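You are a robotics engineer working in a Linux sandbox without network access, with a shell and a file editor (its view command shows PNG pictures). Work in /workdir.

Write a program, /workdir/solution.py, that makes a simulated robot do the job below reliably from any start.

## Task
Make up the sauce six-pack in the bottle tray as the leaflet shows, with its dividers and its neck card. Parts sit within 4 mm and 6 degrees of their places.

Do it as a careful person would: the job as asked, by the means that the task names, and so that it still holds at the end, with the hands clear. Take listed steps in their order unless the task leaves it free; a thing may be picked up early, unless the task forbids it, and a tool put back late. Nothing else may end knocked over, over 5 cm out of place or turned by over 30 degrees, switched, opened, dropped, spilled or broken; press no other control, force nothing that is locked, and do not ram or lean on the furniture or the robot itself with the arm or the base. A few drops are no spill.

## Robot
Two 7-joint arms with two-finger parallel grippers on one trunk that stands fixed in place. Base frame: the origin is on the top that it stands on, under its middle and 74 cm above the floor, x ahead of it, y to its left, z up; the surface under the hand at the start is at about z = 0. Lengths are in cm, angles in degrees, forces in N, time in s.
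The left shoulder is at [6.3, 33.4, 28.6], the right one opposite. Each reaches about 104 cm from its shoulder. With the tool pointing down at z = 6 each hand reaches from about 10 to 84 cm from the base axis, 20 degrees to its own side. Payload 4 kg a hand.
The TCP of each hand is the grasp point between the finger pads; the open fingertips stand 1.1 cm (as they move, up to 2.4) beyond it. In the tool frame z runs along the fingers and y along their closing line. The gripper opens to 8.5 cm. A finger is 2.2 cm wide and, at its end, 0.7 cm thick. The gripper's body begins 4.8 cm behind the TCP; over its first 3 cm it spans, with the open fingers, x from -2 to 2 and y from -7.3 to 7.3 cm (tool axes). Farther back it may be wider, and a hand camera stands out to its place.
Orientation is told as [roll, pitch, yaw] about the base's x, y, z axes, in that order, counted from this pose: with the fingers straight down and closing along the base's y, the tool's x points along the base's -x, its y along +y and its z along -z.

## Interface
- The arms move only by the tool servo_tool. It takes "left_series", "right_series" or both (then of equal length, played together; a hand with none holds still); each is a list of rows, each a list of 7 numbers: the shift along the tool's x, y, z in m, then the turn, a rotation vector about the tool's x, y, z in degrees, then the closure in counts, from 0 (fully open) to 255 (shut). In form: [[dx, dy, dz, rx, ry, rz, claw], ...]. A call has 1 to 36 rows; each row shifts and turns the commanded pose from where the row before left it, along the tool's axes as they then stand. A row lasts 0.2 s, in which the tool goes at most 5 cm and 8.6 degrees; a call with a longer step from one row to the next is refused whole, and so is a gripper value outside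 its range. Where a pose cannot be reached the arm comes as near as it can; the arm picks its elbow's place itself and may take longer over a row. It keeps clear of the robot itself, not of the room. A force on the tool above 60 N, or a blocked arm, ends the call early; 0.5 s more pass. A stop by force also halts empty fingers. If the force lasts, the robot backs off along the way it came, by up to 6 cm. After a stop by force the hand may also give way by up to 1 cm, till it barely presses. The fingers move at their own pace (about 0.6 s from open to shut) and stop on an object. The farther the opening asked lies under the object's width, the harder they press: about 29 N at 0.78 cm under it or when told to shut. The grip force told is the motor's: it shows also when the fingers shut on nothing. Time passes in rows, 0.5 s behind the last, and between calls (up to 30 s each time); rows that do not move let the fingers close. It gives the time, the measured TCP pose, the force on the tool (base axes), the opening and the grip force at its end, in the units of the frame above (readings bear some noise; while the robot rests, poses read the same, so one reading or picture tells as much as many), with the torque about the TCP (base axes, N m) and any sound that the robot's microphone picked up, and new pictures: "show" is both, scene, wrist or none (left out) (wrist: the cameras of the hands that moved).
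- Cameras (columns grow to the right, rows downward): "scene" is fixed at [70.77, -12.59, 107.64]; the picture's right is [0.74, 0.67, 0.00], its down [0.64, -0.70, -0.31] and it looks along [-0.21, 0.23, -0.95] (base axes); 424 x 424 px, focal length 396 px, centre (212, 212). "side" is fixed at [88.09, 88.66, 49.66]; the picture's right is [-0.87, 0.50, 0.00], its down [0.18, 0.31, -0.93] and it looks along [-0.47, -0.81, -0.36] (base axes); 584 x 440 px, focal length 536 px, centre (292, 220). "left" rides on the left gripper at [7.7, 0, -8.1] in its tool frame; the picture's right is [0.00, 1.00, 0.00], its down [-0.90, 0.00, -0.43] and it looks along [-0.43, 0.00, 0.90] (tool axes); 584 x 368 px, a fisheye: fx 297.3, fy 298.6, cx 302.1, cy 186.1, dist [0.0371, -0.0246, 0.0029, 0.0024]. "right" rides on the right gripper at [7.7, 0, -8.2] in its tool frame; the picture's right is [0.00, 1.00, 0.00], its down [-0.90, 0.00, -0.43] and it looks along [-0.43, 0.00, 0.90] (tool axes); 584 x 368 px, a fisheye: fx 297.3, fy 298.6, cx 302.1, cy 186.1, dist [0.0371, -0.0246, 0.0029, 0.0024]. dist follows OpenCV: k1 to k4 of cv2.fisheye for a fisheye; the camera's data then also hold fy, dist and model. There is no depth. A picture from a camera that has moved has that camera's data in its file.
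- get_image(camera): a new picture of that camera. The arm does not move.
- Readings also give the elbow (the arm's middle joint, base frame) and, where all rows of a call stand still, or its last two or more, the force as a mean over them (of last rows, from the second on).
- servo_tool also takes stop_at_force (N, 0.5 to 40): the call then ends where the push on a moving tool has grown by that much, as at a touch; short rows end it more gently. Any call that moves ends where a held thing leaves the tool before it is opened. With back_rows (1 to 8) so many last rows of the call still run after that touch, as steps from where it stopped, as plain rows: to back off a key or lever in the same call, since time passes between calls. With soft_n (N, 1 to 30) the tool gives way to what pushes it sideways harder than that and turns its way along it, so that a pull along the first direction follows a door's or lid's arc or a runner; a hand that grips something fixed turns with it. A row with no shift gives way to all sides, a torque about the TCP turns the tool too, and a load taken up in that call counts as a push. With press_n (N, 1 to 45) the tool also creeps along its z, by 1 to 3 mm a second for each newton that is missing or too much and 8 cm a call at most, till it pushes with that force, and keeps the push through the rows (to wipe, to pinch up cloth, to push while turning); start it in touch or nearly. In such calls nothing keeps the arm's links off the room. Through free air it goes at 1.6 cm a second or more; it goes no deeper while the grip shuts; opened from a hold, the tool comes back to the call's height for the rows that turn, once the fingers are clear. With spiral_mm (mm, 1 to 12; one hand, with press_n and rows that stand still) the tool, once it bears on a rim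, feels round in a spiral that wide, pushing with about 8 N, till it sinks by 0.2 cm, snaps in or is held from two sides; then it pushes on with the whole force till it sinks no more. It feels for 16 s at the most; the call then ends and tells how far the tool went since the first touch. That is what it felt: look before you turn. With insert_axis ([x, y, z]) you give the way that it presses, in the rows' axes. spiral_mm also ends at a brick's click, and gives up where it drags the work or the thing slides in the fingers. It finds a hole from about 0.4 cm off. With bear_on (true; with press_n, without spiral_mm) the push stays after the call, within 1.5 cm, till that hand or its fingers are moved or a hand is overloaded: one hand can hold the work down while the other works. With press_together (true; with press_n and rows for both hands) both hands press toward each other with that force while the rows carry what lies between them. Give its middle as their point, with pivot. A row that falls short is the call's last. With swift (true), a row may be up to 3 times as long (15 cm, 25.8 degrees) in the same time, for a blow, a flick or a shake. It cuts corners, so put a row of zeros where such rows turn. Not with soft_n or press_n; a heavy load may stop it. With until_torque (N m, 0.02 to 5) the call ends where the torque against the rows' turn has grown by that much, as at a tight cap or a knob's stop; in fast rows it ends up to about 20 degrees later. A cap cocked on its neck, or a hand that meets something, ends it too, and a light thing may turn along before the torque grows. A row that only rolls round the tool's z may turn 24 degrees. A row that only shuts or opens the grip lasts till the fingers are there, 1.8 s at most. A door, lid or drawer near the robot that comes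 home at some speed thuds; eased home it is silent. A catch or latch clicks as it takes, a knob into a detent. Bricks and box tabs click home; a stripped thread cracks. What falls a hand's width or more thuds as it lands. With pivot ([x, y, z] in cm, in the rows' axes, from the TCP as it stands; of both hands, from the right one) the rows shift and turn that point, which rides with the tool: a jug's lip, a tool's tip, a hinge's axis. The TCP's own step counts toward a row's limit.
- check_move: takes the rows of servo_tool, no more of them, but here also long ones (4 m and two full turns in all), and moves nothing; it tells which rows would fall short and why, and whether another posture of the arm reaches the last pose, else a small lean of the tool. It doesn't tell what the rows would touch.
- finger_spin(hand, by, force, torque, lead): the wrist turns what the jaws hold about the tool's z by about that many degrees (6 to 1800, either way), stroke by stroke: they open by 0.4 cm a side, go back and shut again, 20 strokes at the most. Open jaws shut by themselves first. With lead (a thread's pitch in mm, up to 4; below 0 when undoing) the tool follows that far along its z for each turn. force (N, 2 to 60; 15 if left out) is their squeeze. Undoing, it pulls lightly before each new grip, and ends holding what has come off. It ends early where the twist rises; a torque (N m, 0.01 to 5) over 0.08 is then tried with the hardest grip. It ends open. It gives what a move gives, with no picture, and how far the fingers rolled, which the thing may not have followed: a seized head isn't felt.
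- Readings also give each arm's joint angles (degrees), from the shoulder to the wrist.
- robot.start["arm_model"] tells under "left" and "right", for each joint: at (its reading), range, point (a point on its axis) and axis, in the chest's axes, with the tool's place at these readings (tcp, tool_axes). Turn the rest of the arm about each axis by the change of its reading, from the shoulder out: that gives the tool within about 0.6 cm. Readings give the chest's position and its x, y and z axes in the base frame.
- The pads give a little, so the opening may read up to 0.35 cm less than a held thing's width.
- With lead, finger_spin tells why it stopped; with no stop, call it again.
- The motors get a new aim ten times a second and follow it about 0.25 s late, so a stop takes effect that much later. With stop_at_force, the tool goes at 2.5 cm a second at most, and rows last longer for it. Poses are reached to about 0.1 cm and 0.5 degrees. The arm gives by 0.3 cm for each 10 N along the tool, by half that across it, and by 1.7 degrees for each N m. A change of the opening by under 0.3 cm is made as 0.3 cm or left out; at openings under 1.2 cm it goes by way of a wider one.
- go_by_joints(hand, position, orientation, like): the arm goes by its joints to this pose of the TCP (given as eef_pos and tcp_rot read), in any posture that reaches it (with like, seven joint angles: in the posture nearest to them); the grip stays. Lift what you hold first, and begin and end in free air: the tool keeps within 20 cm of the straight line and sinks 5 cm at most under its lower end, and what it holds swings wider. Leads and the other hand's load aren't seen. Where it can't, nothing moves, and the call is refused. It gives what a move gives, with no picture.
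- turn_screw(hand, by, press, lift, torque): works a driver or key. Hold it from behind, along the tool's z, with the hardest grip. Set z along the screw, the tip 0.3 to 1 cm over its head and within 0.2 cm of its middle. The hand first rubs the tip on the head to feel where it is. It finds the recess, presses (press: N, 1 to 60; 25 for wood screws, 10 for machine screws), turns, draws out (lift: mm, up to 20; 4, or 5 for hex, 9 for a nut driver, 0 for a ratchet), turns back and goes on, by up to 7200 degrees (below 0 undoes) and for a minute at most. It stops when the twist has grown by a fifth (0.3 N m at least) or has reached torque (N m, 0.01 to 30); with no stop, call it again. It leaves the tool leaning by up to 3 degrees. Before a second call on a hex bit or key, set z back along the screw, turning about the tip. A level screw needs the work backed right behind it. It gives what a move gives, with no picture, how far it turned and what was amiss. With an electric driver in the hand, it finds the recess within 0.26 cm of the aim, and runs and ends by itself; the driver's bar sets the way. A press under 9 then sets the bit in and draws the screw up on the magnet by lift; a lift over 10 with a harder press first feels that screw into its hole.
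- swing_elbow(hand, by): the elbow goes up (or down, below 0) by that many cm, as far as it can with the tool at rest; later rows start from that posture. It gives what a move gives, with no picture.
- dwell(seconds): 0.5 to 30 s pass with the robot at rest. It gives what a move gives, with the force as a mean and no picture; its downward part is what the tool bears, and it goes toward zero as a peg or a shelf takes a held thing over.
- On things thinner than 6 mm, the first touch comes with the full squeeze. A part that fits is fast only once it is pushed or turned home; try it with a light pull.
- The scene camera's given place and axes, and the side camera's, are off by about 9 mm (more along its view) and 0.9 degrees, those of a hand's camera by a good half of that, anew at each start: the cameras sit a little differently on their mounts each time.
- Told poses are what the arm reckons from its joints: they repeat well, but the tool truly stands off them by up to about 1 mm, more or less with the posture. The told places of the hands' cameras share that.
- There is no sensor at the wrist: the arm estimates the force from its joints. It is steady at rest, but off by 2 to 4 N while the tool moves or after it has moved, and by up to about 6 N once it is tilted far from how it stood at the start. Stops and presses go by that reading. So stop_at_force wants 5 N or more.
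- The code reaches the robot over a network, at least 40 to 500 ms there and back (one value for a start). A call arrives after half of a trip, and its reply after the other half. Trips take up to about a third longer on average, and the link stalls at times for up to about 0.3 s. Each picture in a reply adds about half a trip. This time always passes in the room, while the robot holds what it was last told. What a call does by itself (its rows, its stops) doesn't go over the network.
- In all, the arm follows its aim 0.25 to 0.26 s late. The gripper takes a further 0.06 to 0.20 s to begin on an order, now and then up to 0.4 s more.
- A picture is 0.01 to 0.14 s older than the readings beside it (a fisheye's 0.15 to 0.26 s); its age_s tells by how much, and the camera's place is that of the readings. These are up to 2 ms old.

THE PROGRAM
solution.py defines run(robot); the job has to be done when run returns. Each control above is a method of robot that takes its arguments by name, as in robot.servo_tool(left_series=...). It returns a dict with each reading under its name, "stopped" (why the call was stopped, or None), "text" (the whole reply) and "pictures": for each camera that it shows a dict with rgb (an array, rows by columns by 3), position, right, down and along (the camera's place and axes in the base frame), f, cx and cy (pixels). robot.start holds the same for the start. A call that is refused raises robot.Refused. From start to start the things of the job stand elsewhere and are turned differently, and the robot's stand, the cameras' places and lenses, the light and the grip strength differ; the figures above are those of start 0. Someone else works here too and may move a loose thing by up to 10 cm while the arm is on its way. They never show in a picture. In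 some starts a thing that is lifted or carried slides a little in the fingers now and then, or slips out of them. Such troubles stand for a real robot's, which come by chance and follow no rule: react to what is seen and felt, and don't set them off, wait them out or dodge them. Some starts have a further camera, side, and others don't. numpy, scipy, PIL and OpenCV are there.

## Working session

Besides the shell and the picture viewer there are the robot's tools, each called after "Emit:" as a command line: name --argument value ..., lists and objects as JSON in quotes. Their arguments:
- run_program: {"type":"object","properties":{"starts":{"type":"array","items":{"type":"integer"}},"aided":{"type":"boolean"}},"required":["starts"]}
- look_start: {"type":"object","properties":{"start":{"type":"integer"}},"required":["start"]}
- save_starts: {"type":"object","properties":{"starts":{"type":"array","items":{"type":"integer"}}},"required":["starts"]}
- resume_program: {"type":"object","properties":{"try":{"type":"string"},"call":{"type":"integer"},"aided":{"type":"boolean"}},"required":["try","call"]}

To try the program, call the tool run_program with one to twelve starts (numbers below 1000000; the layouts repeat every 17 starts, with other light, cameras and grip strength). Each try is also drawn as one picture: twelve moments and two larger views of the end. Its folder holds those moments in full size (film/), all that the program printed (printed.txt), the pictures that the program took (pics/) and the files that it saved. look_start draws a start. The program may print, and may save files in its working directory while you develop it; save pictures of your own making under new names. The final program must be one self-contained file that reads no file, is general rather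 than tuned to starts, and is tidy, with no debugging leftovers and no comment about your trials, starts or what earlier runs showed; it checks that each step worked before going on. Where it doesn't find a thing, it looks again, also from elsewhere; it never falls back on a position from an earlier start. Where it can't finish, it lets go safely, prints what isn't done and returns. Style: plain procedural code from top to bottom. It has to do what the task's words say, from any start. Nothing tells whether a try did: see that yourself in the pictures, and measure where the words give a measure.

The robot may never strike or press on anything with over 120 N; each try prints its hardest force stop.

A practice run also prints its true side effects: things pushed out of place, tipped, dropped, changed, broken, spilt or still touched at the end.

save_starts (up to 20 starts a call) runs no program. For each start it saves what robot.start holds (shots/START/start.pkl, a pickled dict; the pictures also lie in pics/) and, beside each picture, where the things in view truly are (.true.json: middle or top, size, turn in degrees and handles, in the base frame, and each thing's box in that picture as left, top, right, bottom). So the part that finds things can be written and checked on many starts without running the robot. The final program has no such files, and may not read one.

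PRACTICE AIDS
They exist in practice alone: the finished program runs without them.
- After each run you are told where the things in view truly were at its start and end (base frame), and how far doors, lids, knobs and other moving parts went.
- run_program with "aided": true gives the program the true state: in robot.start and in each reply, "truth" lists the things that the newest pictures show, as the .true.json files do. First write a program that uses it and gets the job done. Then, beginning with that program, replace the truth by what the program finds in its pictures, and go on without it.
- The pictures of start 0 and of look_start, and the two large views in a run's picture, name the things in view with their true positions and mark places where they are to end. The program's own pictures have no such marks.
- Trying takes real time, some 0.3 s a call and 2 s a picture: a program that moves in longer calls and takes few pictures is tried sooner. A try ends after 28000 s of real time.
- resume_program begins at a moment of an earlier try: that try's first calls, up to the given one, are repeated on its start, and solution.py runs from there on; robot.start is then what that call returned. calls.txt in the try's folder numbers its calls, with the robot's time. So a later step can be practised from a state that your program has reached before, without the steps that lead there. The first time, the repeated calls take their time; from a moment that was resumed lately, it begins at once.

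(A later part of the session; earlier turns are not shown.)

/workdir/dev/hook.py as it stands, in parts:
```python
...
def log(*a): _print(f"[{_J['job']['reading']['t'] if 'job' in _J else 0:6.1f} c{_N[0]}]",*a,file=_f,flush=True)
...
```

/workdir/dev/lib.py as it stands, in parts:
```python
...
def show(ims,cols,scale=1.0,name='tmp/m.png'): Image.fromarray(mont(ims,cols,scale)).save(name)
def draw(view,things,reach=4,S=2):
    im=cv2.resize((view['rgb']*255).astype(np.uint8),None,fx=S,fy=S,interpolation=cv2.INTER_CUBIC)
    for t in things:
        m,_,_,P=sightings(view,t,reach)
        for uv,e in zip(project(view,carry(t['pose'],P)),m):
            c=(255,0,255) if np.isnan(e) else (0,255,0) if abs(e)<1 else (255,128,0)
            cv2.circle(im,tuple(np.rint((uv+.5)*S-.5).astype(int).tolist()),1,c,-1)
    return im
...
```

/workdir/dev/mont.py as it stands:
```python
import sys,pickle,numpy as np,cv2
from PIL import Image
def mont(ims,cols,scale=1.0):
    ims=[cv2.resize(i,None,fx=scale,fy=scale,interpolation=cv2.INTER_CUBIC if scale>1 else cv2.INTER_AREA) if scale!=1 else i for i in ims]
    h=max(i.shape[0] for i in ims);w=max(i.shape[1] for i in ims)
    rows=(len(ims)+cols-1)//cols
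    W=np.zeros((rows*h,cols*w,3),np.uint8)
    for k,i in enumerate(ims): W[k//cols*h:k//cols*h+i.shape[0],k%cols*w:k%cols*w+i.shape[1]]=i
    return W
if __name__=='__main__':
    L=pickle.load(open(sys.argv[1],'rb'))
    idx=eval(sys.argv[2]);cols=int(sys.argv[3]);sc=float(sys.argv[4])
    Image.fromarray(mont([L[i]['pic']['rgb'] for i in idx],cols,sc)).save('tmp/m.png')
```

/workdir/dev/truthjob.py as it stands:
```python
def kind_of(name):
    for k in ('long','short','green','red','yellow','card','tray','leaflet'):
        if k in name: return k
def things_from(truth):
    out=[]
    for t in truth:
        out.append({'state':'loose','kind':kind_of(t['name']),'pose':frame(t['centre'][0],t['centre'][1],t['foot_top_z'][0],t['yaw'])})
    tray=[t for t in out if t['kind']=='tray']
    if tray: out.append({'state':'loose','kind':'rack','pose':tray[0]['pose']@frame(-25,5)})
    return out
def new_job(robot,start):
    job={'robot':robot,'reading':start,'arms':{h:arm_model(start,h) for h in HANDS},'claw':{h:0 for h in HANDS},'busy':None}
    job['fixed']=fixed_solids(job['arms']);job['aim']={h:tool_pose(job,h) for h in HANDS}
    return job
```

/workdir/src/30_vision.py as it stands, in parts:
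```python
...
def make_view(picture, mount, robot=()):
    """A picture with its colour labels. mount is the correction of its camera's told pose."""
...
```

Emit:
run_program --starts '[0,1,9,11]' --aided true

```text
start 0: the program ran to its end; ended at 422 s after 232 calls; force stops 0; side effects: none; picture: runs/008_start0/film.png
truly, at the start (base frame, cm): long divider middle [31.0, -20.0, 3.5], turned 90.0 degrees; short divider middle [39.0, -20.0, 3.5], turned 90.0 degrees; short divider middle [35.0, -20.0, 3.5], turned 90.0 degrees; red sauce bottle middle [41.4, 20.9, 6.5], turned -20.0 degrees; red sauce bottle middle [58.2, 26.0, 6.5], turned -12.0 degrees; green sauce bottle middle [26.8, 43.4, 6.5], turned -167.0 degrees; green sauce bottle middle [33.3, 29.6, 6.5], turned 26.0 degrees; yellow sauce bottle middle [56.0, -2.1, 6.5], turned 148.0 degrees; yellow sauce bottle middle [48.3, 37.5, 6.5], turned -34.0 degrees; neck card middle [52.5, -20.0, 3.2], turned -161.0 degrees; bottle tray middle [40.0, 5.0, 2.6], turned 90.0 degrees; six-pack leaflet middle [18.2, 1.0, 13.3], turned 92.0 degrees
truly, at the end (base frame, cm): long divider middle [39.9, 5.0, 3.2], turned 90.0 degrees; short divider middle [39.9, 2.3, 3.2], turned 180.0 degrees; short divider middle [39.9, 7.6, 3.2], turned -180.0 degrees; red sauce bottle middle [37.3, 10.3, 6.7], turned -20.0 degrees; red sauce bottle middle [42.6, -0.4, 6.7], turned -12.0 degrees; green sauce bottle middle [42.7, 5.0, 6.7], turned 133.0 degrees; green sauce bottle middle [37.3, 5.0, 6.7], turned -34.0 degrees; yellow sauce bottle middle [37.4, -0.4, 6.7], turned 178.0 degrees; yellow sauce bottle middle [42.7, 10.3, 6.7], turned -94.0 degrees; neck card middle [40.0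, 5.0, 12.5], turned -90.0 degrees
Stopped: the neck card is not to be found. Not done: neck card.
t 421.3 calls 232

start 1: the program ran to its end; ended at 382 s after 201 calls; force stops 0; side effects: none; picture: runs/008_start1/film.png
truly, at the start (base frame, cm): long divider middle [21.9, -0.7, 3.5], turned 45.0 degrees; short divider middle [27.6, -6.4, 3.5], turned 45.0 degrees; short divider middle [24.7, -3.5, 3.5], turned 45.0 degrees; red sauce bottle middle [63.6, 48.1, 6.5], turned -82.0 degrees; red sauce bottle middle [52.7, 1.5, 6.5], turned -107.0 degrees; green sauce bottle middle [53.1, 29.5, 6.5], turned 155.0 degrees; green sauce bottle middle [62.0, 18.8, 6.5], turned -171.0 degrees; yellow sauce bottle middle [69.4, 9.1, 6.5], turned -23.0 degrees; yellow sauce bottle middle [71.3, 21.3, 6.5], turned -3.0 degrees; neck card middle [34.5, -15.8, 3.2], turned 132.0 degrees; six-pack leaflet middle [23.0, 24.2, 13.3], turned 41.0 degrees; bottle tray middle [46.0, 10.6, 2.6], turned 45.0 degrees
truly, at the end (base frame, cm): long divider middle [46.0, 10.7, 3.2], turned 45.0 degrees; short divider middle [47.9, 12.5, 3.2], turned 135.0 degrees; short divider middle [44.2, 8.7, 3.2], turned 135.0 degrees; red sauce bottle middle [44.1, 5.1, 6.7], turned -97.0 degrees; red sauce bottle middle [48.0, 16.3, 6.7], turned -62.0 degrees; green sauce bottle middle [44.1, 12.6, 6.7], turned 140.0 degrees; green sauce bottle middle [47.9, 8.9, 6.7], turned 174.0 degrees; yellow sauce bottle middle [51.4, 12.6, 6.7], turned -68.0 degrees; yellow sauce bottle middle [40.4, 8.8, 6.7], turned -49.0 degrees; neck card middle [45.9, 10.6, 12.6], turned -135.0 degrees
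The six-pack is made up.
t 381.7 calls 201

start 9: the program ran to its end; ended at 342 s after 197 calls; force stops 0; side effects: none; picture: runs/008_start9/film.png
truly, at the start (base frame, cm): long divider middle [55.9, 43.1, 3.5], turned -135.0 degrees; short divider middle [50.2, 48.8, 3.5], turned -135.0 degrees; short divider middle [53.0, 46.0, 3.5], turned -135.0 degrees; red sauce bottle middle [3.9, 21.4, 6.5], turned -69.0 degrees; red sauce bottle middle [43.3, 29.2, 6.5], turned -117.0 degrees; green sauce bottle middle [27.5, 18.2, 6.5], turned 56.0 degrees; green sauce bottle middle [17.4, 18.9, 6.5], turned -143.0 degrees; yellow sauce bottle middle [13.4, 0.2, 6.5], turned 88.0 degrees; yellow sauce bottle middle [3.7, 9.3, 6.5], turned 41.0 degrees; neck card middle [22.8, 44.5, 3.2], turned -118.0 degrees; six-pack leaflet middle [49.0, 7.8, 13.3], turned -136.0 degrees; bottle tray middle [31.8, 31.8, 2.6], turned -135.0 degrees
truly, at the end (base frame, cm): long divider middle [31.7, 32.0, 3.2], turned -135.0 degrees; short divider middle [29.9, 30.1, 3.2], turned 135.0 degrees; short divider middle [33.7, 33.8, 3.2], turned 135.0 degrees; red sauce bottle middle [29.9, 26.2, 6.7], turned -84.0 degrees; red sauce bottle middle [33.6, 37.5, 6.7], turned -102.0 degrees; green sauce bottle middle [30.0, 33.7, 6.7], turned 101.0 degrees; green sauce bottle middle [33.6, 29.9, 6.7], turned -128.0 degrees; yellow sauce bottle middle [26.3, 30.1, 6.7], turned -167.0 degrees; yellow sauce bottle middle [37.6, 33.7, 6.7], turned 86.0 degrees; neck card middle [31.8, 31.9, 12.6], turned -135.0 degrees
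The six-pack is made up.
t 342.3 calls 197

start 11: the program ran to its end; ended at 491 s after 279 calls; force stops 0; side effects: none; picture: runs/008_start11/film.png
truly, at the start (base frame, cm): long divider middle [14.9, 13.4, 3.5], turned 45.0 degrees; short divider middle [20.5, 7.8, 3.5], turned 45.0 degrees; short divider middle [17.7, 10.6, 3.5], turned 45.0 degrees; red sauce bottle middle [51.7, 30.9, 6.5], turned 114.0 degrees; red sauce bottle middle [55.8, 42.4, 6.5], turned -168.0 degrees; green sauce bottle middle [63.6, 57.8, 6.5], turned 117.0 degrees; green sauce bottle middle [44.0, 15.4, 6.5], turned -177.0 degrees; yellow sauce bottle middle [39.3, 44.3, 6.5], turned 11.0 degrees; yellow sauce bottle middle [69.6, 31.2, 6.5], turned 105.0 degrees; neck card middle [37.3, 2.5, 3.2], turned 143.0 degrees; six-pack leaflet middle [26.3, 53.3, 13.3], turned 44.0 degrees; bottle tray middle [38.9, 24.7, 2.6], turned 45.0 degrees
truly, at the end (base frame, cm): long divider middle [38.9, 24.7, 3.2], turned 45.0 degrees; short divider middle [40.8, 26.6, 3.2], turned -45.0 degrees; short divider middle [37.1, 22.8, 3.2], turned -45.0 degrees; red sauce bottle middle [40.8, 30.3, 6.7], turned 133.0 degrees; red sauce bottle middle [37.0, 19.1, 6.7], turned 177.0 degrees; green sauce bottle middle [40.8, 23.0, 6.7], turned 132.0 degrees; green sauce bottle middle [37.1, 26.5, 6.7], turned -165.0 degrees; yellow sauce bottle middle [33.2, 22.9, 6.7], turned -4.0 degrees; yellow sauce bottle middle [44.5, 26.7, 6.7], turned 60.0 degrees; neck card middle [39.0, 24.7, 12.5], turned -134.0 degrees
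Trying again: the short divider is not in the hand.
Trying again: the short divider is not in the hand.
Stopped: the neck card is not to be found. Not done: neck card.
t 490.6 calls 279
```

```bash
cd /workdir && cut -c1-230 runs/008_start0/log.txt
```

```text
[  34.3 c18] find_things -> []
      tray loose at [39.93  4.97  2.6 ] yaw 90.1 lean 0 err [-0.07 -0.03  0.  ] dyaw 0.1 tilt 0
      leaflet loose at [18.15  0.88  0.  ] yaw 92.0 lean 0 err [ -0.05  -0.12 -13.3 ] dyaw -0.0 tilt 0
      green loose at [26.8  43.59  6.45] yaw 0.0 lean 0 err [-0.    0.19 -0.05] dyaw 0.0 tilt 0
      green loose at [33.35 29.43  6.45] yaw 0.0 lean 0 err [ 0.05 -0.17 -0.05] dyaw 0.0 tilt 0
      red loose at [58.23 26.05  6.45] yaw 0.0 lean 0 err [ 0.03  0.05 -0.05] dyaw 0.0 tilt 0
      red loose at [41.36 20.84  6.45] yaw 0.0 lean 0 err [-0.04 -0.06 -0.05] dyaw 0.0 tilt 0
      yellow loose at [48.42 37.67  6.45] yaw 0.0 lean 0 err [ 0.12  0.17 -0.05] dyaw 0.0 tilt 0
      yellow loose at [55.82 -2.14  6.45] yaw 0.0 lean 0 err [-0.18 -0.04 -0.05] dyaw 0.0 tilt 0
      card loose at [ 52.4  -20.01   3.2 ] yaw 19.0 lean 0 err [-0.1  -0.01  0.  ] dyaw -0.0 tilt 0
      rack loose at [ 34.94 -19.97   0.  ] yaw 90.0 lean 0
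      short loose at [ 39.   -20.05   3.5 ] yaw 90.1 lean 0 err [-0.   -0.05  0.  ] dyaw 0.1 tilt 0
      short loose at [ 34.97 -20.01   3.5 ] yaw 90.3 lean 0 err [-0.03 -0.01  0.  ] dyaw 0.3 tilt 0
      long loose at [ 30.96 -19.96   3.5 ] yaw 90.0 lean 0 err [-0.04  0.04  0.  ] dyaw -0.0 tilt 0 (4.9s)
[  34.3 c18] do_step ======== long
[  34.3 c18] plan_step 
[  34.3 c18] plan_step -> ('right', 'cost', 2.4, 'lean', 0, 'final', True, 'long loose at [ 30.96 -19.96   3.5 ] yaw 90.0 lean 0 err [-0.04  0.04  0.  ] dyaw -0.0 tilt 0') (0.4s)
[  64.7 c27] calibrate -> ('right', 'tray loose at [39.92  5.01  2.6 ] yaw 90.0 lean 0 err [-0.08  0.01  0.  ] dyaw 0.0 tilt 0', array([ 0.12,  0.18, -0.77, -0.46, -0.46, -0.07])) (0.3s)
[  64.7 c27] plan_step 
[  64.7 c27] plan_step -> ('right', 'cost', 1.2, 'lean', 0, 'final', True, 'long loose at [ 30.96 -19.96   3.5 ] yaw 90.0 lean 0 err [-0.04  0.04  0.  ] dyaw -0.0 tilt 0') (0.4s)
[  74.1 c34]     fitted [16, 18] long loose at [ 30.98 -19.96   3.5 ] yaw 90.0 lean 0 err [-0.02  0.04 -0.  ] dyaw 0.0 tilt 0 202 0.91
[  74.1 c34] approach -> (np.True_, 'long loose at [ 30.98 -19.96   3.5 ] yaw 90.0 lean 0 err [-0.02  0.04 -0.  ] dyaw 0.0 tilt 0') (0.1s)
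[  81.3 c38] take -> 0.29 (0.0s)
[  84.0 c40]     fitted [19] tray loose at [39.94  4.99  2.6 ] yaw 90.0 lean 0 err [-0.06 -0.01  0.  ] dyaw 0.0 tilt 0 229 0.98
[  84.0 c40] aim_at_tray -> [ 0.02 -0.02  0.    0.    0.    0.02] (0.0s)
[  88.8 c42] lower -> (array([-0.02,  0.03,  0.06, -0.2 , -0.  ,  0.11]), [2.2, 1.1, -1.9]) (0.0s)
[  92.8 c46] sits_right -> (True, [20], 'long loose at [39.92  5.01  3.2 ] yaw 90.0 lean 0 err [-0.08  0.01 -0.  ] dyaw 0.0 tilt 0') (0.0s)
[  92.8 c46] do_step ======== short
[  92.8 c46] plan_step 
[  92.8 c46] plan_step -> ('right', 'cost', 2.7, 'lean', 0, 'final', True, 'short loose at [ 39.   -20.05   3.5 ] yaw 90.1 lean 0 err [-0.   -0.05  0.  ] dyaw 0.1 tilt 0') (0.6s)
[ 101.0 c53]     fitted [21, 23] short loose at [ 38.97 -19.99   3.5 ] yaw 89.9 lean 0 err [-0.03  0.01 -0.  ] dyaw -0.1 tilt 0 219 0.99
[ 101.0 c53] approach -> (np.True_, 'short loose at [ 38.98 -19.99   3.5 ] yaw 89.9 lean 0 err [-0.02  0.01  0.  ] dyaw -0.1 tilt 0') (0.1s)
[ 108.0 c57] take -> 0.29 (0.0s)
[ 112.1 c59]     fitted [24] tray loose at [39.92  4.97  2.6 ] yaw 90.0 lean 0 err [-0.08 -0.03  0.  ] dyaw 0.0 tilt 0 217 0.89
[ 112.1 c59] aim_at_tray -> [-0.01  0.03  0.    0.    0.    0.02] (0.0s)
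[ 117.0 c61] lower -> (array([-0.02,  0.  ,  0.02,  0.  , -0.1 ,  0.21]), [-0.6, -0.1, -2.0]) (0.0s)
[ 120.5 c65] sits_right -> (True, [25], 'short loose at [39.92  2.36  3.2 ] yaw -180.0 lean 0 err [-0.08  0.06 -0.  ] dyaw 0.0 tilt 0') (0.0s)
[ 120.5 c65] do_step ======== short
[ 120.5 c65] plan_step 
[ 120.5 c65] plan_step -> ('right', 'cost', 2.3, 'lean', 0, 'final', True, 'short loose at [ 34.97 -20.01   3.5 ] yaw 90.3 lean 0 err [-0.03 -0.01  0.  ] dyaw 0.3 tilt 0') (0.3s)
[ 130.4 c72]     fitted [26, 28] short loose at [ 34.95 -20.01   3.5 ] yaw 90.2 lean 1 err [-0.05 -0.01 -0.  ] dyaw 0.2 tilt 0 164 0.97
[ 130.4 c72] approach -> (np.True_, 'short loose at [ 34.9  -20.01   3.5 ] yaw 90.2 lean 0 err [-0.1  -0.01  0.  ] dyaw 0.2 tilt 0') (0.1s)
[ 137.4 c76] take -> 0.29 (0.0s)
[ 141.3 c78]     fitted [29] tray loose at [39.89  5.01  2.6 ] yaw 90.1 lean 0 err [-0.11  0.01  0.  ] dyaw 0.1 tilt 0 203 0.95
[ 141.3 c78] aim_at_tray -> [-0.03 -0.01  0.   -0.    0.   -0.04] (0.0s)
[ 146.2 c80] lower -> (array([0.01, 0.03, 0.01, 0.1 , 0.1 , 0.07]), [-0.1, 1.3, -2.0]) (0.0s)
[ 150.5 c84] sits_right -> (True, [30], 'short loose at [39.92  7.66  3.2 ] yaw -180.0 lean 0 err [ 0.02  0.06 -0.  ] dyaw 0.0 tilt 0') (0.0s)
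[ 150.5 c84] do_step ======== green
[ 150.5 c84] plan_step 
[ 150.5 c84] plan_step -> ('right', 'cost', 1.0, 'lean', 0, 'final', True, 'green loose at [33.35 29.43  6.45] yaw 0.0 lean 0 err [ 0.05 -0.17 -0.05] dyaw 0.0 tilt 0') (1.5s)
[ 157.7 c88]     fitted [31] green loose at [33.3  29.63  6.45] yaw 0.0 lean 0 err [-0.    0.03 -0.05] dyaw 0.0 tilt 0 44 0.94
[ 157.7 c88] approach -> (np.True_, 'green loose at [33.3  29.63  6.45] yaw 0.0 lean 0 err [-0.    0.03 -0.05] dyaw 0.0 tilt 0') (0.0s)
[ 165.9 c92] take -> 2.55 (0.0s)
[ 170.4 c95]     fitted [33] tray loose at [39.9   5.01  2.6 ] yaw 90.1 lean 0 err [-0.1   0.01  0.  ] dyaw 0.1 tilt 0 157 0.98
[ 170.4 c95] aim_at_tray -> [-0.02 -0.01  0.   -0.    0.   -0.03] (0.0s)
[ 175.3 c97] lower -> (array([-0.01,  0.01,  0.03,  0.1 , -0.1 , -0.05]), [1.2, -0.7, -3.1]) (0.0s)
[ 177.5 c100] sits_right -> (np.True_, [34], 'green loose at [37.27  5.01  6.75] yaw 90.0 lean 0 err [-0.03  0.01  0.05] dyaw 0.0 tilt 0') (0.0s)
[ 177.5 c100] do_step ======== green
[ 177.5 c100] plan_step 
[ 177.5 c100] plan_step -> ('left', 'cost', 2.2, 'lean', 0, 'final', True, 'green loose at [26.8  43.59  6.45] yaw 0.0 lean 0 err [-0.    0.19 -0.05] dyaw 0.0 tilt 0') (0.7s)
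[ 218.3 c111] calibrate -> ('left', 'tray loose at [39.97  4.97  2.6 ] yaw 90.0 lean 0 err [-0.03 -0.03  0.  ] dyaw 0.0 tilt 0', array([-0.04, -0.12, -0.74, -0.19,  0.25, -0.4 ])) (0.3s)
[ 218.3 c111] plan_step 
[ 218.3 c111] plan_step -> ('left', 'cost', 1.2, 'lean', 0, 'final', True, 'green loose at [26.8  43.59  6.45] yaw 0.0 lean 0 err [-0.    0.19 -0.05] dyaw 0.0 tilt 0') (0.9s)
[ 224.7 c115]     fitted [39] green loose at [26.85 43.33  6.45] yaw 0.0 lean 0 err [ 0.05 -0.07 -0.05] dyaw 0.0 tilt 0 44 0.92
[ 224.7 c115] approach -> (np.True_, 'green loose at [26.85 43.33  6.45] yaw 0.0 lean 0 err [ 0.05 -0.07 -0.05] dyaw 0.0 tilt 0') (0.0s)
[ 232.3 c119] take -> 2.55 (0.0s)
[ 237.9 c123]     fitted [41] tray loose at [40.02  4.98  2.6 ] yaw 90.1 lean 0 err [ 0.02 -0.02  0.  ] dyaw 0.1 tilt 0 145 0.97
[ 237.9 c123] aim_at_tray -> [-0.05  0.01  0.   -0.    0.   -0.06] (0.0s)
[ 242.8 c125] lower -> (array([ 0.07,  0.05,  0.  ,  0.2 , -0.  , -0.09]), [-0.4, 0.7, -2.4]) (0.0s)
[ 245.0 c128] sits_right -> (np.True_, [42], 'green loose at [42.62  4.97  6.75] yaw 90.0 lean 0 err [-0.08 -0.03  0.05] dyaw 0.0 tilt 0') (0.0s)
[ 245.0 c128] do_step ======== red
[ 245.0 c128] plan_step 
[ 245.0 c128] plan_step -> ('left', 'cost', 0.4, 'lean', 0, 'final', True, 'red loose at [41.36 20.84  6.45] yaw 0.0 lean 0 err [-0.04 -0.06 -0.05] dyaw 0.0 tilt 0') (1.6s)
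[ 251.1 c132]     fitted [43] red loose at [41.46 20.78  6.45] yaw 0.0 lean 0 err [ 0.06 -0.12 -0.05] dyaw 0.0 tilt 0 46 0.94
[ 251.1 c132] approach -> (np.True_, 'red loose at [41.46 20.78  6.45] yaw 0.0 lean 0 err [ 0.06 -0.12 -0.05] dyaw 0.0 tilt 0') (0.0s)
[ 258.8 c136] take -> 2.55 (0.0s)
[ 260.4 c138]     fitted [45] tray loose at [40.01  4.94  2.6 ] yaw 90.0 lean 0 err [ 0.01 -0.06  0.  ] dyaw 0.0 tilt 0 126 0.98
[ 260.4 c138] aim_at_tray -> [ 0.   -0.06  0.    0.   -0.    0.04] (0.0s)
[ 265.3 c140] lower -> (array([-0.01,  0.01, -0.01, -0.1 ,  0.2 ,  0.  ]), [0.0, 0.2, -1.9]) (0.0s)
[ 267.5 c143] sits_right -> (np.True_, [46], 'red loose at [37.32 10.27  6.75] yaw 90.0 lean 0 err [ 0.02 -0.03  0.05] dyaw 0.0 tilt 0') (0.0s)
[ 267.5 c143] do_step ======== red
[ 267.5 c143] plan_step 
[ 267.5 c143] plan_step -> ('left', 'cost', 0.5, 'lean', 0, 'final', True, 'red loose at [58.23 26.05  6.45] yaw 0.0 lean 0 err [ 0.03  0.05 -0.05] dyaw 0.0 tilt 0') (1.0s)
[ 272.2 c147]     fitted [47] red loose at [58.23 25.93  6.45] yaw 0.0 lean 0 err [ 0.03 -0.07 -0.05] dyaw 0.0 tilt 0 47 0.94
[ 272.2 c147] approach -> (np.True_, 'red loose at [58.23 25.93  6.45] yaw 0.0 lean 0 err [ 0.03 -0.07 -0.05] dyaw 0.0 tilt 0') (0.0s)
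[ 280.4 c151] take -> 2.53 (0.0s)
[ 284.1 c154]     fitted [49] tray loose at [40.01  4.94  2.6 ] yaw 90.0 lean 0 err [ 0.01 -0.06  0.  ] dyaw 0.0 tilt 0 118 0.98
[ 284.1 c154] aim_at_tray -> [ 0.03 -0.03  0.    0.   -0.    0.02] (0.0s)
[ 289.0 c156] lower -> (array([ 0.02, -0.  ,  0.02, -0.1 , -0.  ,  0.02]), [-0.7, 0.5, -1.4]) (0.0s)
[ 291.2 c159] sits_right -> (np.True_, [50], 'red loose at [42.62 -0.33  6.75] yaw 90.0 lean 0 err [0.02 0.07 0.05] dyaw 0.0 tilt 0') (0.0s)
[ 291.2 c159] do_step ======== yellow
[ 291.2 c159] plan_step 
[ 291.2 c159] plan_step -> ('left', 'cost', 1.1, 'lean', 0, 'final', True, 'yellow loose at [55.82 -2.14  6.45] yaw 0.0 lean 0 err [-0.18 -0.04 -0.05] dyaw 0.0 tilt 0') (2.2s)
[ 297.0 c163]     fitted [51] yellow loose at [56.01 -2.12  6.45] yaw 0.0 lean 0 err [ 0.01 -0.02 -0.05] dyaw 0.0 tilt 0 35 0.92
[ 297.0 c163] approach -> (np.True_, 'yellow loose at [56.01 -2.12  6.45] yaw 0.0 lean 0 err [ 0.01 -0.02 -0.05] dyaw 0.0 tilt 0') (0.0s)
[ 304.8 c167] take -> 2.55 (0.0s)
[ 309.3 c170]     fitted [53] tray loose at [40.   4.9  2.6] yaw 90.0 lean 0 err [-0.  -0.1  0. ] dyaw 0.0 tilt 0 127 0.94
[ 309.3 c170] aim_at_tray -> [0.05 0.04 0.   0.   0.   0.01] (0.0s)
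[ 314.2 c172] lower -> (array([ 0.01, -0.02,  0.01,  0.1 ,  0.2 ,  0.03]), [0.4, 1.0, -1.2]) (0.0s)
[ 316.4 c175] sits_right -> (np.True_, [54], 'yellow loose at [37.32 -0.33  6.75] yaw 90.0 lean 0 err [-0.08  0.07  0.05] dyaw 0.0 tilt 0') (0.0s)
[ 316.4 c175] do_step ======== yellow
[ 316.4 c175] plan_step 
[ 316.4 c175] plan_step -> ('left', 'cost', 1.2, 'lean', 0, 'final', True, 'yellow loose at [48.42 37.67  6.45] yaw 0.0 lean 0 err [ 0.12  0.17 -0.05] dyaw 0.0 tilt 0') (0.7s)
[ 321.7 c179]     fitted [55] yellow loose at [48.34 37.45  6.45] yaw 0.0 lean 0 err [ 0.04 -0.05 -0.05] dyaw 0.0 tilt 0 36 0.9
[ 321.7 c179] approach -> (np.True_, 'yellow loose at [48.34 37.45  6.45] yaw 0.0 lean 0 err [ 0.04 -0.05 -0.05] dyaw 0.0 tilt 0') (0.0s)
[ 329.4 c183] take -> 2.55 (0.0s)
[ 331.8 c185]     fitted [57] tray loose at [40.    4.93  2.6 ] yaw 90.0 lean 0 err [-0.   -0.07  0.  ] dyaw 0.0 tilt 0 95 0.83
[ 331.8 c185] aim_at_tray -> [0.05 0.02 0.   0.   0.   0.04] (0.0s)
[ 336.7 c187] lower -> (array([-0.04,  0.01,  0.01,  0.  ,  0.1 , -0.29]), [-0.3, 0.6, 0.0]) (0.0s)
[ 338.9 c190] sits_right -> (np.True_, [58], 'yellow loose at [42.62 10.27  6.75] yaw 90.0 lean 0 err [-0.08 -0.03  0.05] dyaw 0.0 tilt 0') (0.0s)
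[ 338.9 c190] do_step ======== card
[ 338.9 c190] plan_step 
[ 338.9 c190] plan_step -> ('left', 'cost', 2.2, 'lean', 0, 'final', True, 'card loose at [ 52.4  -20.01   3.2 ] yaw 19.0 lean 0 err [-0.1  -0.01  0.  ] dyaw -0.0 tilt 0') (0.4s)
[ 345.0 c194]     fitted [59] card loose at [ 52.56 -20.1    3.2 ] yaw 18.9 lean 0 err [ 0.06 -0.1   0.  ] dyaw -0.1 tilt 0 424 0.99
[ 345.0 c194] approach -> (np.True_, 'card loose at [ 52.56 -20.1    3.2 ] yaw 18.9 lean 0 err [ 0.06 -0.1   0.  ] dyaw -0.1 tilt 0') (0.1s)
[ 352.8 c198] take -> 0.29 (0.0s)
[ 356.8 c200]     fitted [61] tray loose at [40.01  4.97  2.6 ] yaw 90.0 lean 0 err [ 0.01 -0.03  0.  ] dyaw 0.0 tilt 0 52 0.95
[ 356.8 c200]     fitted [61] card loose at [40.03  4.91 20.1 ] yaw -90.3 lean 0 err [0.03 0.01 0.1 ] dyaw -0.3 tilt 0 421 0.8
[ 356.8 c200] aim_at_tray -> [ 0.07  0.01  0.12  0.13  0.13 -0.12] (0.0s)
[ 361.9 c202] lower -> (array([-0.07,  0.  , -0.12, -0.13,  0.07, -0.04]), [-0.5, 1.7, 3.5]) (0.0s)
[ 364.1 c205]     fitted [62] card loose at [39.91  4.61 13.1 ] yaw 90.4 lean 4 err [-0.09 -0.39  0.6 ] dyaw 0.4 tilt 0 233 0.64
[ 364.1 c205] sits_right -> (np.False_, [62], 'card loose at [39.97  4.97 12.5 ] yaw 90.0 lean 0 err [-0.03 -0.03  0.  ] dyaw 0.0 tilt 0') (0.0s)
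[ 364.1 c205] free_hand 
[ 365.7 c206] find_again card lost at [39.97  4.97 12.5 ] yaw 90.0 lean 0 err [-0.03 -0.03  0.  ] dyaw 0.0 tilt 0
[ 378.0 c213]     fitted [63, 64, 65, 66] card loose at [ 17.73 -19.88   3.2 ] yaw 0.3 lean 0 err [-22.27 -24.88  -9.3 ] dyaw -89.7 tilt 0 17 0.13
[ 378.0 c213] locate -> (False, [63, 64, 65, 66]) (0.2s)
[ 421.3 c232] locate -> (False, [63, 64, 65, 66, 67, 68, 69, 70, 71, 72, 73, 74]) (1.9s)
[ 421.3 c232] find_again TROUBLE the neck card is not to be found
[ 421.3 c232] do_step TROUBLE the neck card is not to be found
[ 421.3 c232] PRINT Stopped: the neck card is not to be found. Not done: neck card.
```

View /workdir/runs/008_start0/film.png

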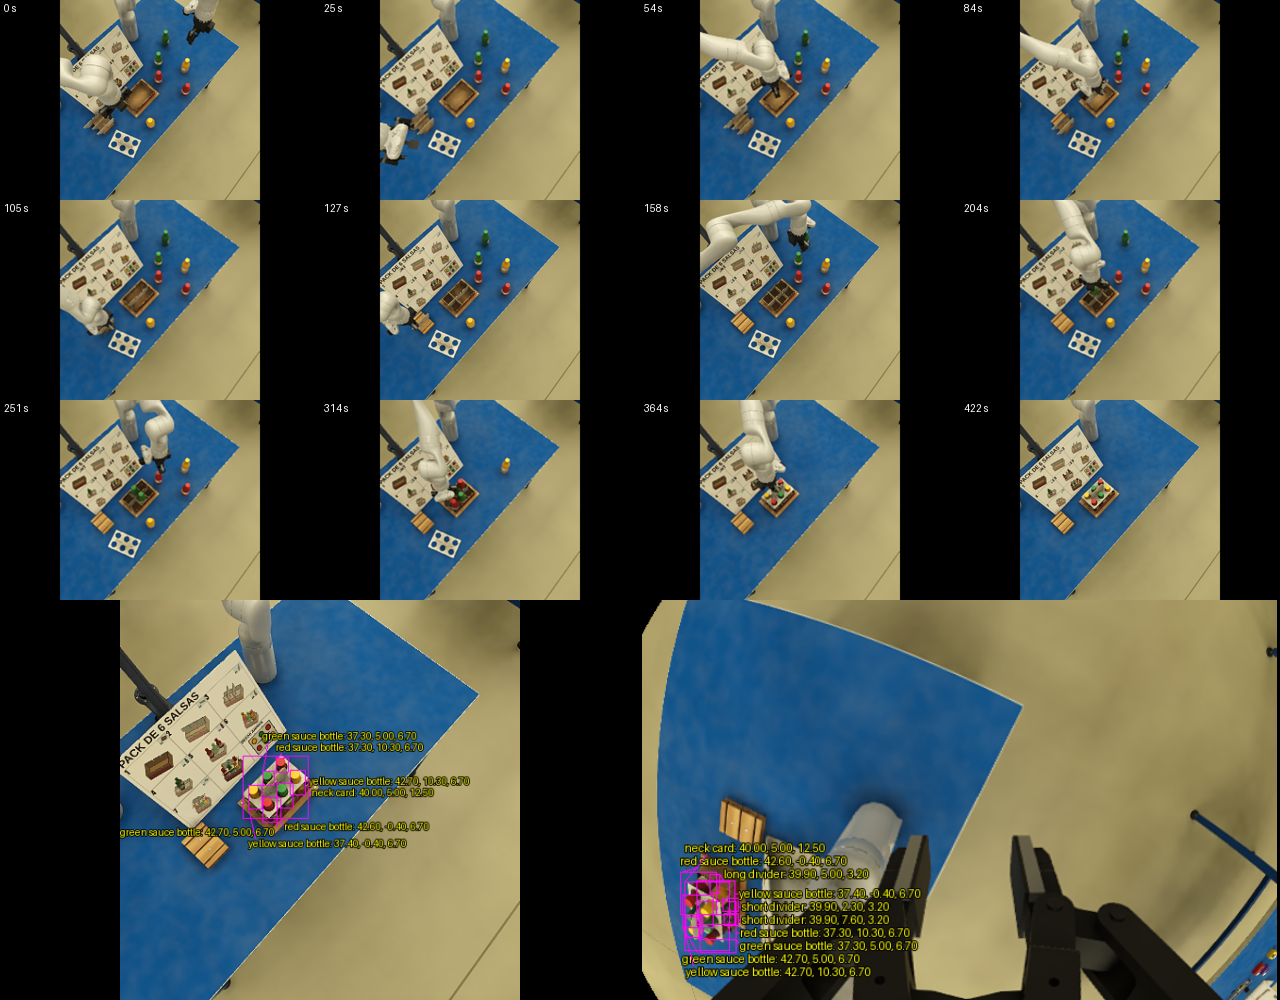

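```bash
cd /workdir && sed -n '15,75p' runs/008_start11/log.txt | cut -c1-200; grep -h "card" runs/008_start{1,9,11}/log.txt | grep -E "fitted|sits" | cut -c1-170; cat >> dev/lib.py <<'EOF'
def load(run):
    L=pickle.load(open(f'/workdir/runs/{run}/log.pkl','rb'));return L
def V(l,mount=None): return make_view(l['pic'],l['mount'] if mount is None else mount,l['robot'])
def img(l): return np.asarray(l['pic']['rgb'])
EOF
cat > tmp/a.py <<'EOF'
exec(open('dev/lib.py').read())
ims=[]
for r in ('008_start0','008_start11'):
    L=load(r)
    l=[l for l in L if 'do_step' in l['tag'] and 'find_again' not in l['tag']][-1]
    card=[t for t in l['things'] if t['kind']=='card'][0]
    ims.append(draw(V(l),[card],4))
show(ims,1,0.8)
EOF
python tmp/a.py
```

```text
[  32.4 c18] do_step ======== long
[  32.4 c18] plan_step 
[  32.4 c18] plan_step -> ('right', 'cost', 2.6, 'lean', 0, 'final', True, 'long loose at [14.69 13.56  3.5 ] yaw 44.7 lean 0 err [-0.21  0.16  0.  ] dyaw -0.3 tilt 0') (0.3s)
[  73.5 c28] calibrate -> ('right', 'tray loose at [38.81 24.81  2.6 ] yaw 45.0 lean 0 err [-0.09  0.11 -0.  ] dyaw 0.0 tilt 0', array([-0.24, -0.48, -0.09,  0.29, -0.04, -0.02])) (0.3s)
[  73.5 c28] plan_step 
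[  73.5 c28] plan_step -> ('right', 'cost', 1.5, 'lean', 0, 'final', True, 'long loose at [14.69 13.56  3.5 ] yaw 44.7 lean 0 err [-0.21  0.16  0.  ] dyaw -0.3 tilt 0') (0.3s)
[  82.9 c35]     fitted [16, 18] long loose at [14.75 13.49  3.5 ] yaw 45.0 lean 0 err [-0.15  0.09 -0.  ] dyaw -0.0 tilt 0 316 0.94
[  82.9 c35] approach -> (np.True_, 'long loose at [14.74 13.5   3.5 ] yaw 45.0 lean 0 err [-0.16  0.1   0.  ] dyaw -0.0 tilt 0') (0.1s)
[  89.8 c39] take -> 0.27 (0.0s)
[  92.9 c41]     fitted [19] tray loose at [38.81 24.81  2.6 ] yaw 45.0 lean 0 err [-0.09  0.11 -0.  ] dyaw 0.0 tilt 0 230 0.99
[  92.9 c41] aim_at_tray -> [ 0.01 -0.    0.    0.    0.    0.02] (0.0s)
[  97.7 c43] lower -> (array([ 0.03,  0.01,  0.01,  0.1 ,  0.1 , -0.1 ]), [0.6, -0.2, -0.6]) (0.0s)
[ 101.6 c47] sits_right -> (True, [20], 'long loose at [38.81 24.81  3.2 ] yaw 45.0 lean 0 err [-0.09  0.11 -0.  ] dyaw 0.0 tilt 0') (0.0s)
[ 101.6 c47] do_step ======== short
[ 101.6 c47] plan_step 
[ 101.6 c47] plan_step -> ('right', 'cost', 3.0, 'lean', 0, 'final', True, 'short loose at [17.51 10.67  3.5 ] yaw 45.0 lean 0 err [-0.19  0.07 -0.  ] dyaw -0.0 tilt 0') (0.4s)
[ 111.0 c54]     fitted [21, 23] short loose at [17.57 10.65  3.5 ] yaw 45.0 lean 0 err [-0.13  0.05 -0.  ] dyaw -0.0 tilt 0 198 0.98
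[ 111.0 c54] approach -> (np.True_, 'short loose at [17.57 10.64  3.5 ] yaw 45.0 lean 0 err [-0.13  0.04  0.  ] dyaw -0.0 tilt 0') (0.1s)
[ 116.6 c58]   stopped servo_tool stopped in row 4 (right hand): the held thing left the tool; the commanded pose is now the measured one
[ 117.8 c58] take TROUBLE the short divider is not in the hand
[ 117.8 c58] PRINT Trying again: the short divider is not in the hand.
[ 117.8 c58] free_hand 
[ 121.2 c61] free_hand 
[ 122.3 c62] find_again short lost at [17.6  10.61 11.04] yaw 45.1 lean 0 err [-0.2  -0.19  7.54] dyaw 0.1 tilt 0
[ 135.2 c69]     fitted [24, 25, 26, 27] short loose at [17.67 10.83  3.5 ] yaw 44.9 lean 0 err [-0.13  0.03 -0.  ] dyaw -0.1 tilt 0 196 0.98
[ 135.2 c69] locate -> (True, [24, 25, 26, 27]) (0.2s)
[ 135.2 c69] find_again -> short loose at [17.66 10.84  3.5 ] yaw 44.9 lean 0 err [-0.14  0.04  0.  ] dyaw -0.1 tilt 0 (0.3s)
[ 135.2 c69] plan_step 
[ 135.2 c69] plan_step -> ('right', 'cost', 2.8, 'lean', 0, 'final', True, 'short loose at [17.66 10.84  3.5 ] yaw 44.9 lean 0 err [-0.14  0.04  0.  ] dyaw -0.1 tilt 0') (0.4s)
[ 142.9 c76]     fitted [28, 30] short loose at [17.74 10.85  3.5 ] yaw 44.9 lean 0 err [-0.06  0.05 -0.  ] dyaw -0.1 tilt 0 187 0.97
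[ 142.9 c76] approach -> (np.True_, 'short loose at [17.74 10.85  3.5 ] yaw 44.9 lean 0 err [-0.06  0.05  0.  ] dyaw -0.1 tilt 0') (0.1s)
[ 148.5 c80]   stopped servo_tool stopped in row 4 (right hand): the held thing left the tool; the commanded pose is now the measured one
[ 149.8 c80] take TROUBLE the short divider is not in the hand
[ 149.8 c80] PRINT Trying again: the short divider is not in the hand.
[ 149.8 c80] free_hand 
[ 153.2 c83] free_hand 
[ 154.3 c84] find_again short lost at [17.77 10.85 10.97] yaw -135.3 lean 0 err [-0.03  0.25  7.47] dyaw -0.3 tilt 1
[ 166.9 c91]     fitted [31, 32, 33, 34] short loose at [17.63 10.69  3.5 ] yaw 45.1 lean 0 err [-0.17 -0.01 -0.  ] dyaw 0.1 tilt 1 181 0.91
[ 166.9 c91] locate -> (True, [31, 32, 33, 34]) (0.2s)
[ 166.9 c91] find_again -> short loose at [17.62 10.7   3.5 ] yaw 45.1 lean 0 err [-0.18  0.    0.  ] dyaw 0.1 tilt 1 (0.3s)
[ 166.9 c91] plan_step 
[ 166.9 c91] plan_step -> ('right', 'cost', 2.8, 'lean', 0, 'final', True, 'short loose at [17.62 10.7   3.5 ] yaw 45.1 lean 0 err [-0.18  0.    0.  ] dyaw 0.1 tilt 1') (0.4s)
[ 174.4 c98]     fitted [35, 37] short loose at [17.63 10.67  3.5 ] yaw 45.3 lean 1 err [-0.17 -0.03 -0.  ] dyaw 0.3 tilt 1 195 0.98
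[ 174.4 c98] approach -> (np.True_, 'short loose at [17.6 10.7  3.5] yaw 45.3 lean 0 err [-0.2 -0.   0. ] dyaw 0.3 tilt 1') (0.1s)
[ 181.3 c102] take -> 0.27 (0.0s)
[ 185.8 c104]     fitted [38] tray loose at [38.83 24.8   2.6 ] yaw 45.1 lean 0 err [-0.07  0.1  -0.  ] dyaw 0.1 tilt 0 227 0.97
[ 185.8 c104] aim_at_tray -> [-0.02  0.01 -0.   -0.    0.   -0.08] (0.0s)
[ 190.6 c106] lower -> (array([-0.03,  0.04,  0.02,  0.1 ,  0.1 ,  0.01]), [1.3, 0.5, 0.3]) (0.0s)
[ 195.1 c110] sits_right -> (True, [39], 'short loose at [36.94 22.94  3.2 ] yaw 135.0 lean 0 err [-0.16  0.14 -0.  ] dyaw 0.0 tilt 0') (0.0s)
[ 195.1 c110] do_step ======== short
[ 195.1 c110] plan_step 
[ 195.1 c110] plan_step -> ('right', 'cost', 2.5, 'lean', 0, 'final', True, 'short loose at [20.37  7.87  3.5 ] yaw 45.1 lean 0 err [-0.13  0.07  0.  ] dyaw 0.1 tilt 0') (0.3s)
[ 205.3 c117]     fitted [40, 42] short loose at [20.43  7.79  3.5 ] yaw 45.0 lean 0 err [-0.07 -0.01 -0.  ] dyaw -0.0 tilt 0 240 0.99
[ 205.3 c117] approach -> (np.True_, 'short loose at [20.44  7.79  3.5 ] yaw 45.0 lean 0 err [-0.06 -0.01  0.  ] dyaw -0.0 tilt 0') (0.1s)
[ 212.2 c121] take -> 0.27 (0.0s)
[ 216.9 c123]     fitted [43] tray loose at [38.84 24.81  2.6 ] yaw 45.1 lean 0 err [-0.06  0.11 -0.  ] dyaw 0.1 tilt 0 236 0.99
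[ 216.9 c123] aim_at_tray -> [-0.01  0.02 -0.   -0.    0.   -0.08] (0.0s)
[ 221.7 c125] lower -> (array([-0.01, -0.02, -0.  ,  0.  ,  0.1 , -0.  ]), [0.3, 0.6, 0.4]) (0.0s)
[ 225.9 c129] sits_right -> (True, [44], 'short loose at [40.68 26.69  3.2 ] yaw 135.0 lean 0 err [-0.12  0.09 -0.  ] dyaw 0.0 tilt 0') (0.0s)
[ 225.9 c129] do_step ======== green
[ 225.9 c129] plan_step 
[ 351.3 c187]     fitted [55] card loose at [ 34.69 -15.81   3.2 ] yaw 132.3 lean 0 err [ 0.19 -0.01  0.  ] dyaw 0.3 tilt 0 406 0.97
[ 365.2 c194]     fitted [57] card loose at [46.23 10.75 20.07] yaw -135.4 lean 0 err [0.23 0.05 0.07] dyaw -0.4 tilt 0 415 0.84
[ 373.4 c199]     fitted [58] card loose at [46.11 10.7  12.82] yaw 44.9 lean 3 err [0.21 0.1  0.22] dyaw -0.1 tilt 2 305 0.84
[ 373.4 c199] sits_right -> (np.True_, [58], 'card loose at [46.12 10.74 12.5 ] yaw 45.0 lean 0 err [ 0.22  0.14 -0.1 ] dyaw 0.0 tilt 2') (0.0s)
[ 316.6 c184]     fitted [55] card loose at [22.82 44.68  3.2 ] yaw 62.3 lean 0 err [0.02 0.18 0.  ] dyaw 0.3 tilt 0 401 0.98
[ 328.8 c191]     fitted [57] card loose at [31.73 31.95 20.04] yaw -134.7 lean 0 err [0.03 0.15 0.04] dyaw 0.3 tilt 0 337 0.76
[ 336.7 c196]     fitted [58] card loose at [31.8  31.98 12.8 ] yaw 44.5 lean 1 err [-0.    0.08  0.2 ] dyaw -0.5 tilt 0 263 0.85
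[ 336.7 c196] sits_right -> (np.True_, [58], 'card loose at [31.75 31.91 12.5 ] yaw 45.0 lean 0 err [-0.05  0.01 -0.1 ] dyaw -0.0 tilt 0') (0.0s)
[ 416.2 c240]     fitted [73] card loose at [37.32  2.55  3.2 ] yaw 143.2 lean 0 err [ 0.02  0.05 -0.  ] dyaw 0.2 tilt 0 411 0.99
[ 427.9 c247]     fitted [75] card loose at [38.93 24.85 20.11] yaw -135.2 lean 0 err [0.13 0.05 0.11] dyaw -0.2 tilt 0 410 0.85
[ 434.9 c252]     fitted [76] card loose at [39.01 24.69 13.01] yaw 45.0 lean 2 err [ 0.01 -0.01  0.51] dyaw -1.0 tilt 1 290 0.78
[ 434.9 c252] sits_right -> (np.False_, [76], 'card loose at [38.88 24.79 12.5 ] yaw 45.0 lean 0 err [-0.12  0.09 -0.  ] dyaw -1.0 tilt 1') (0.0s)
[ 448.6 c260]     fitted [77, 78, 79, 80] card loose at [34.71 27.81  3.2 ] yaw 47.4 lean 0 err [-4.29  3.11 -9.3 ] dyaw 1.4 tilt 1 75 0.18
```

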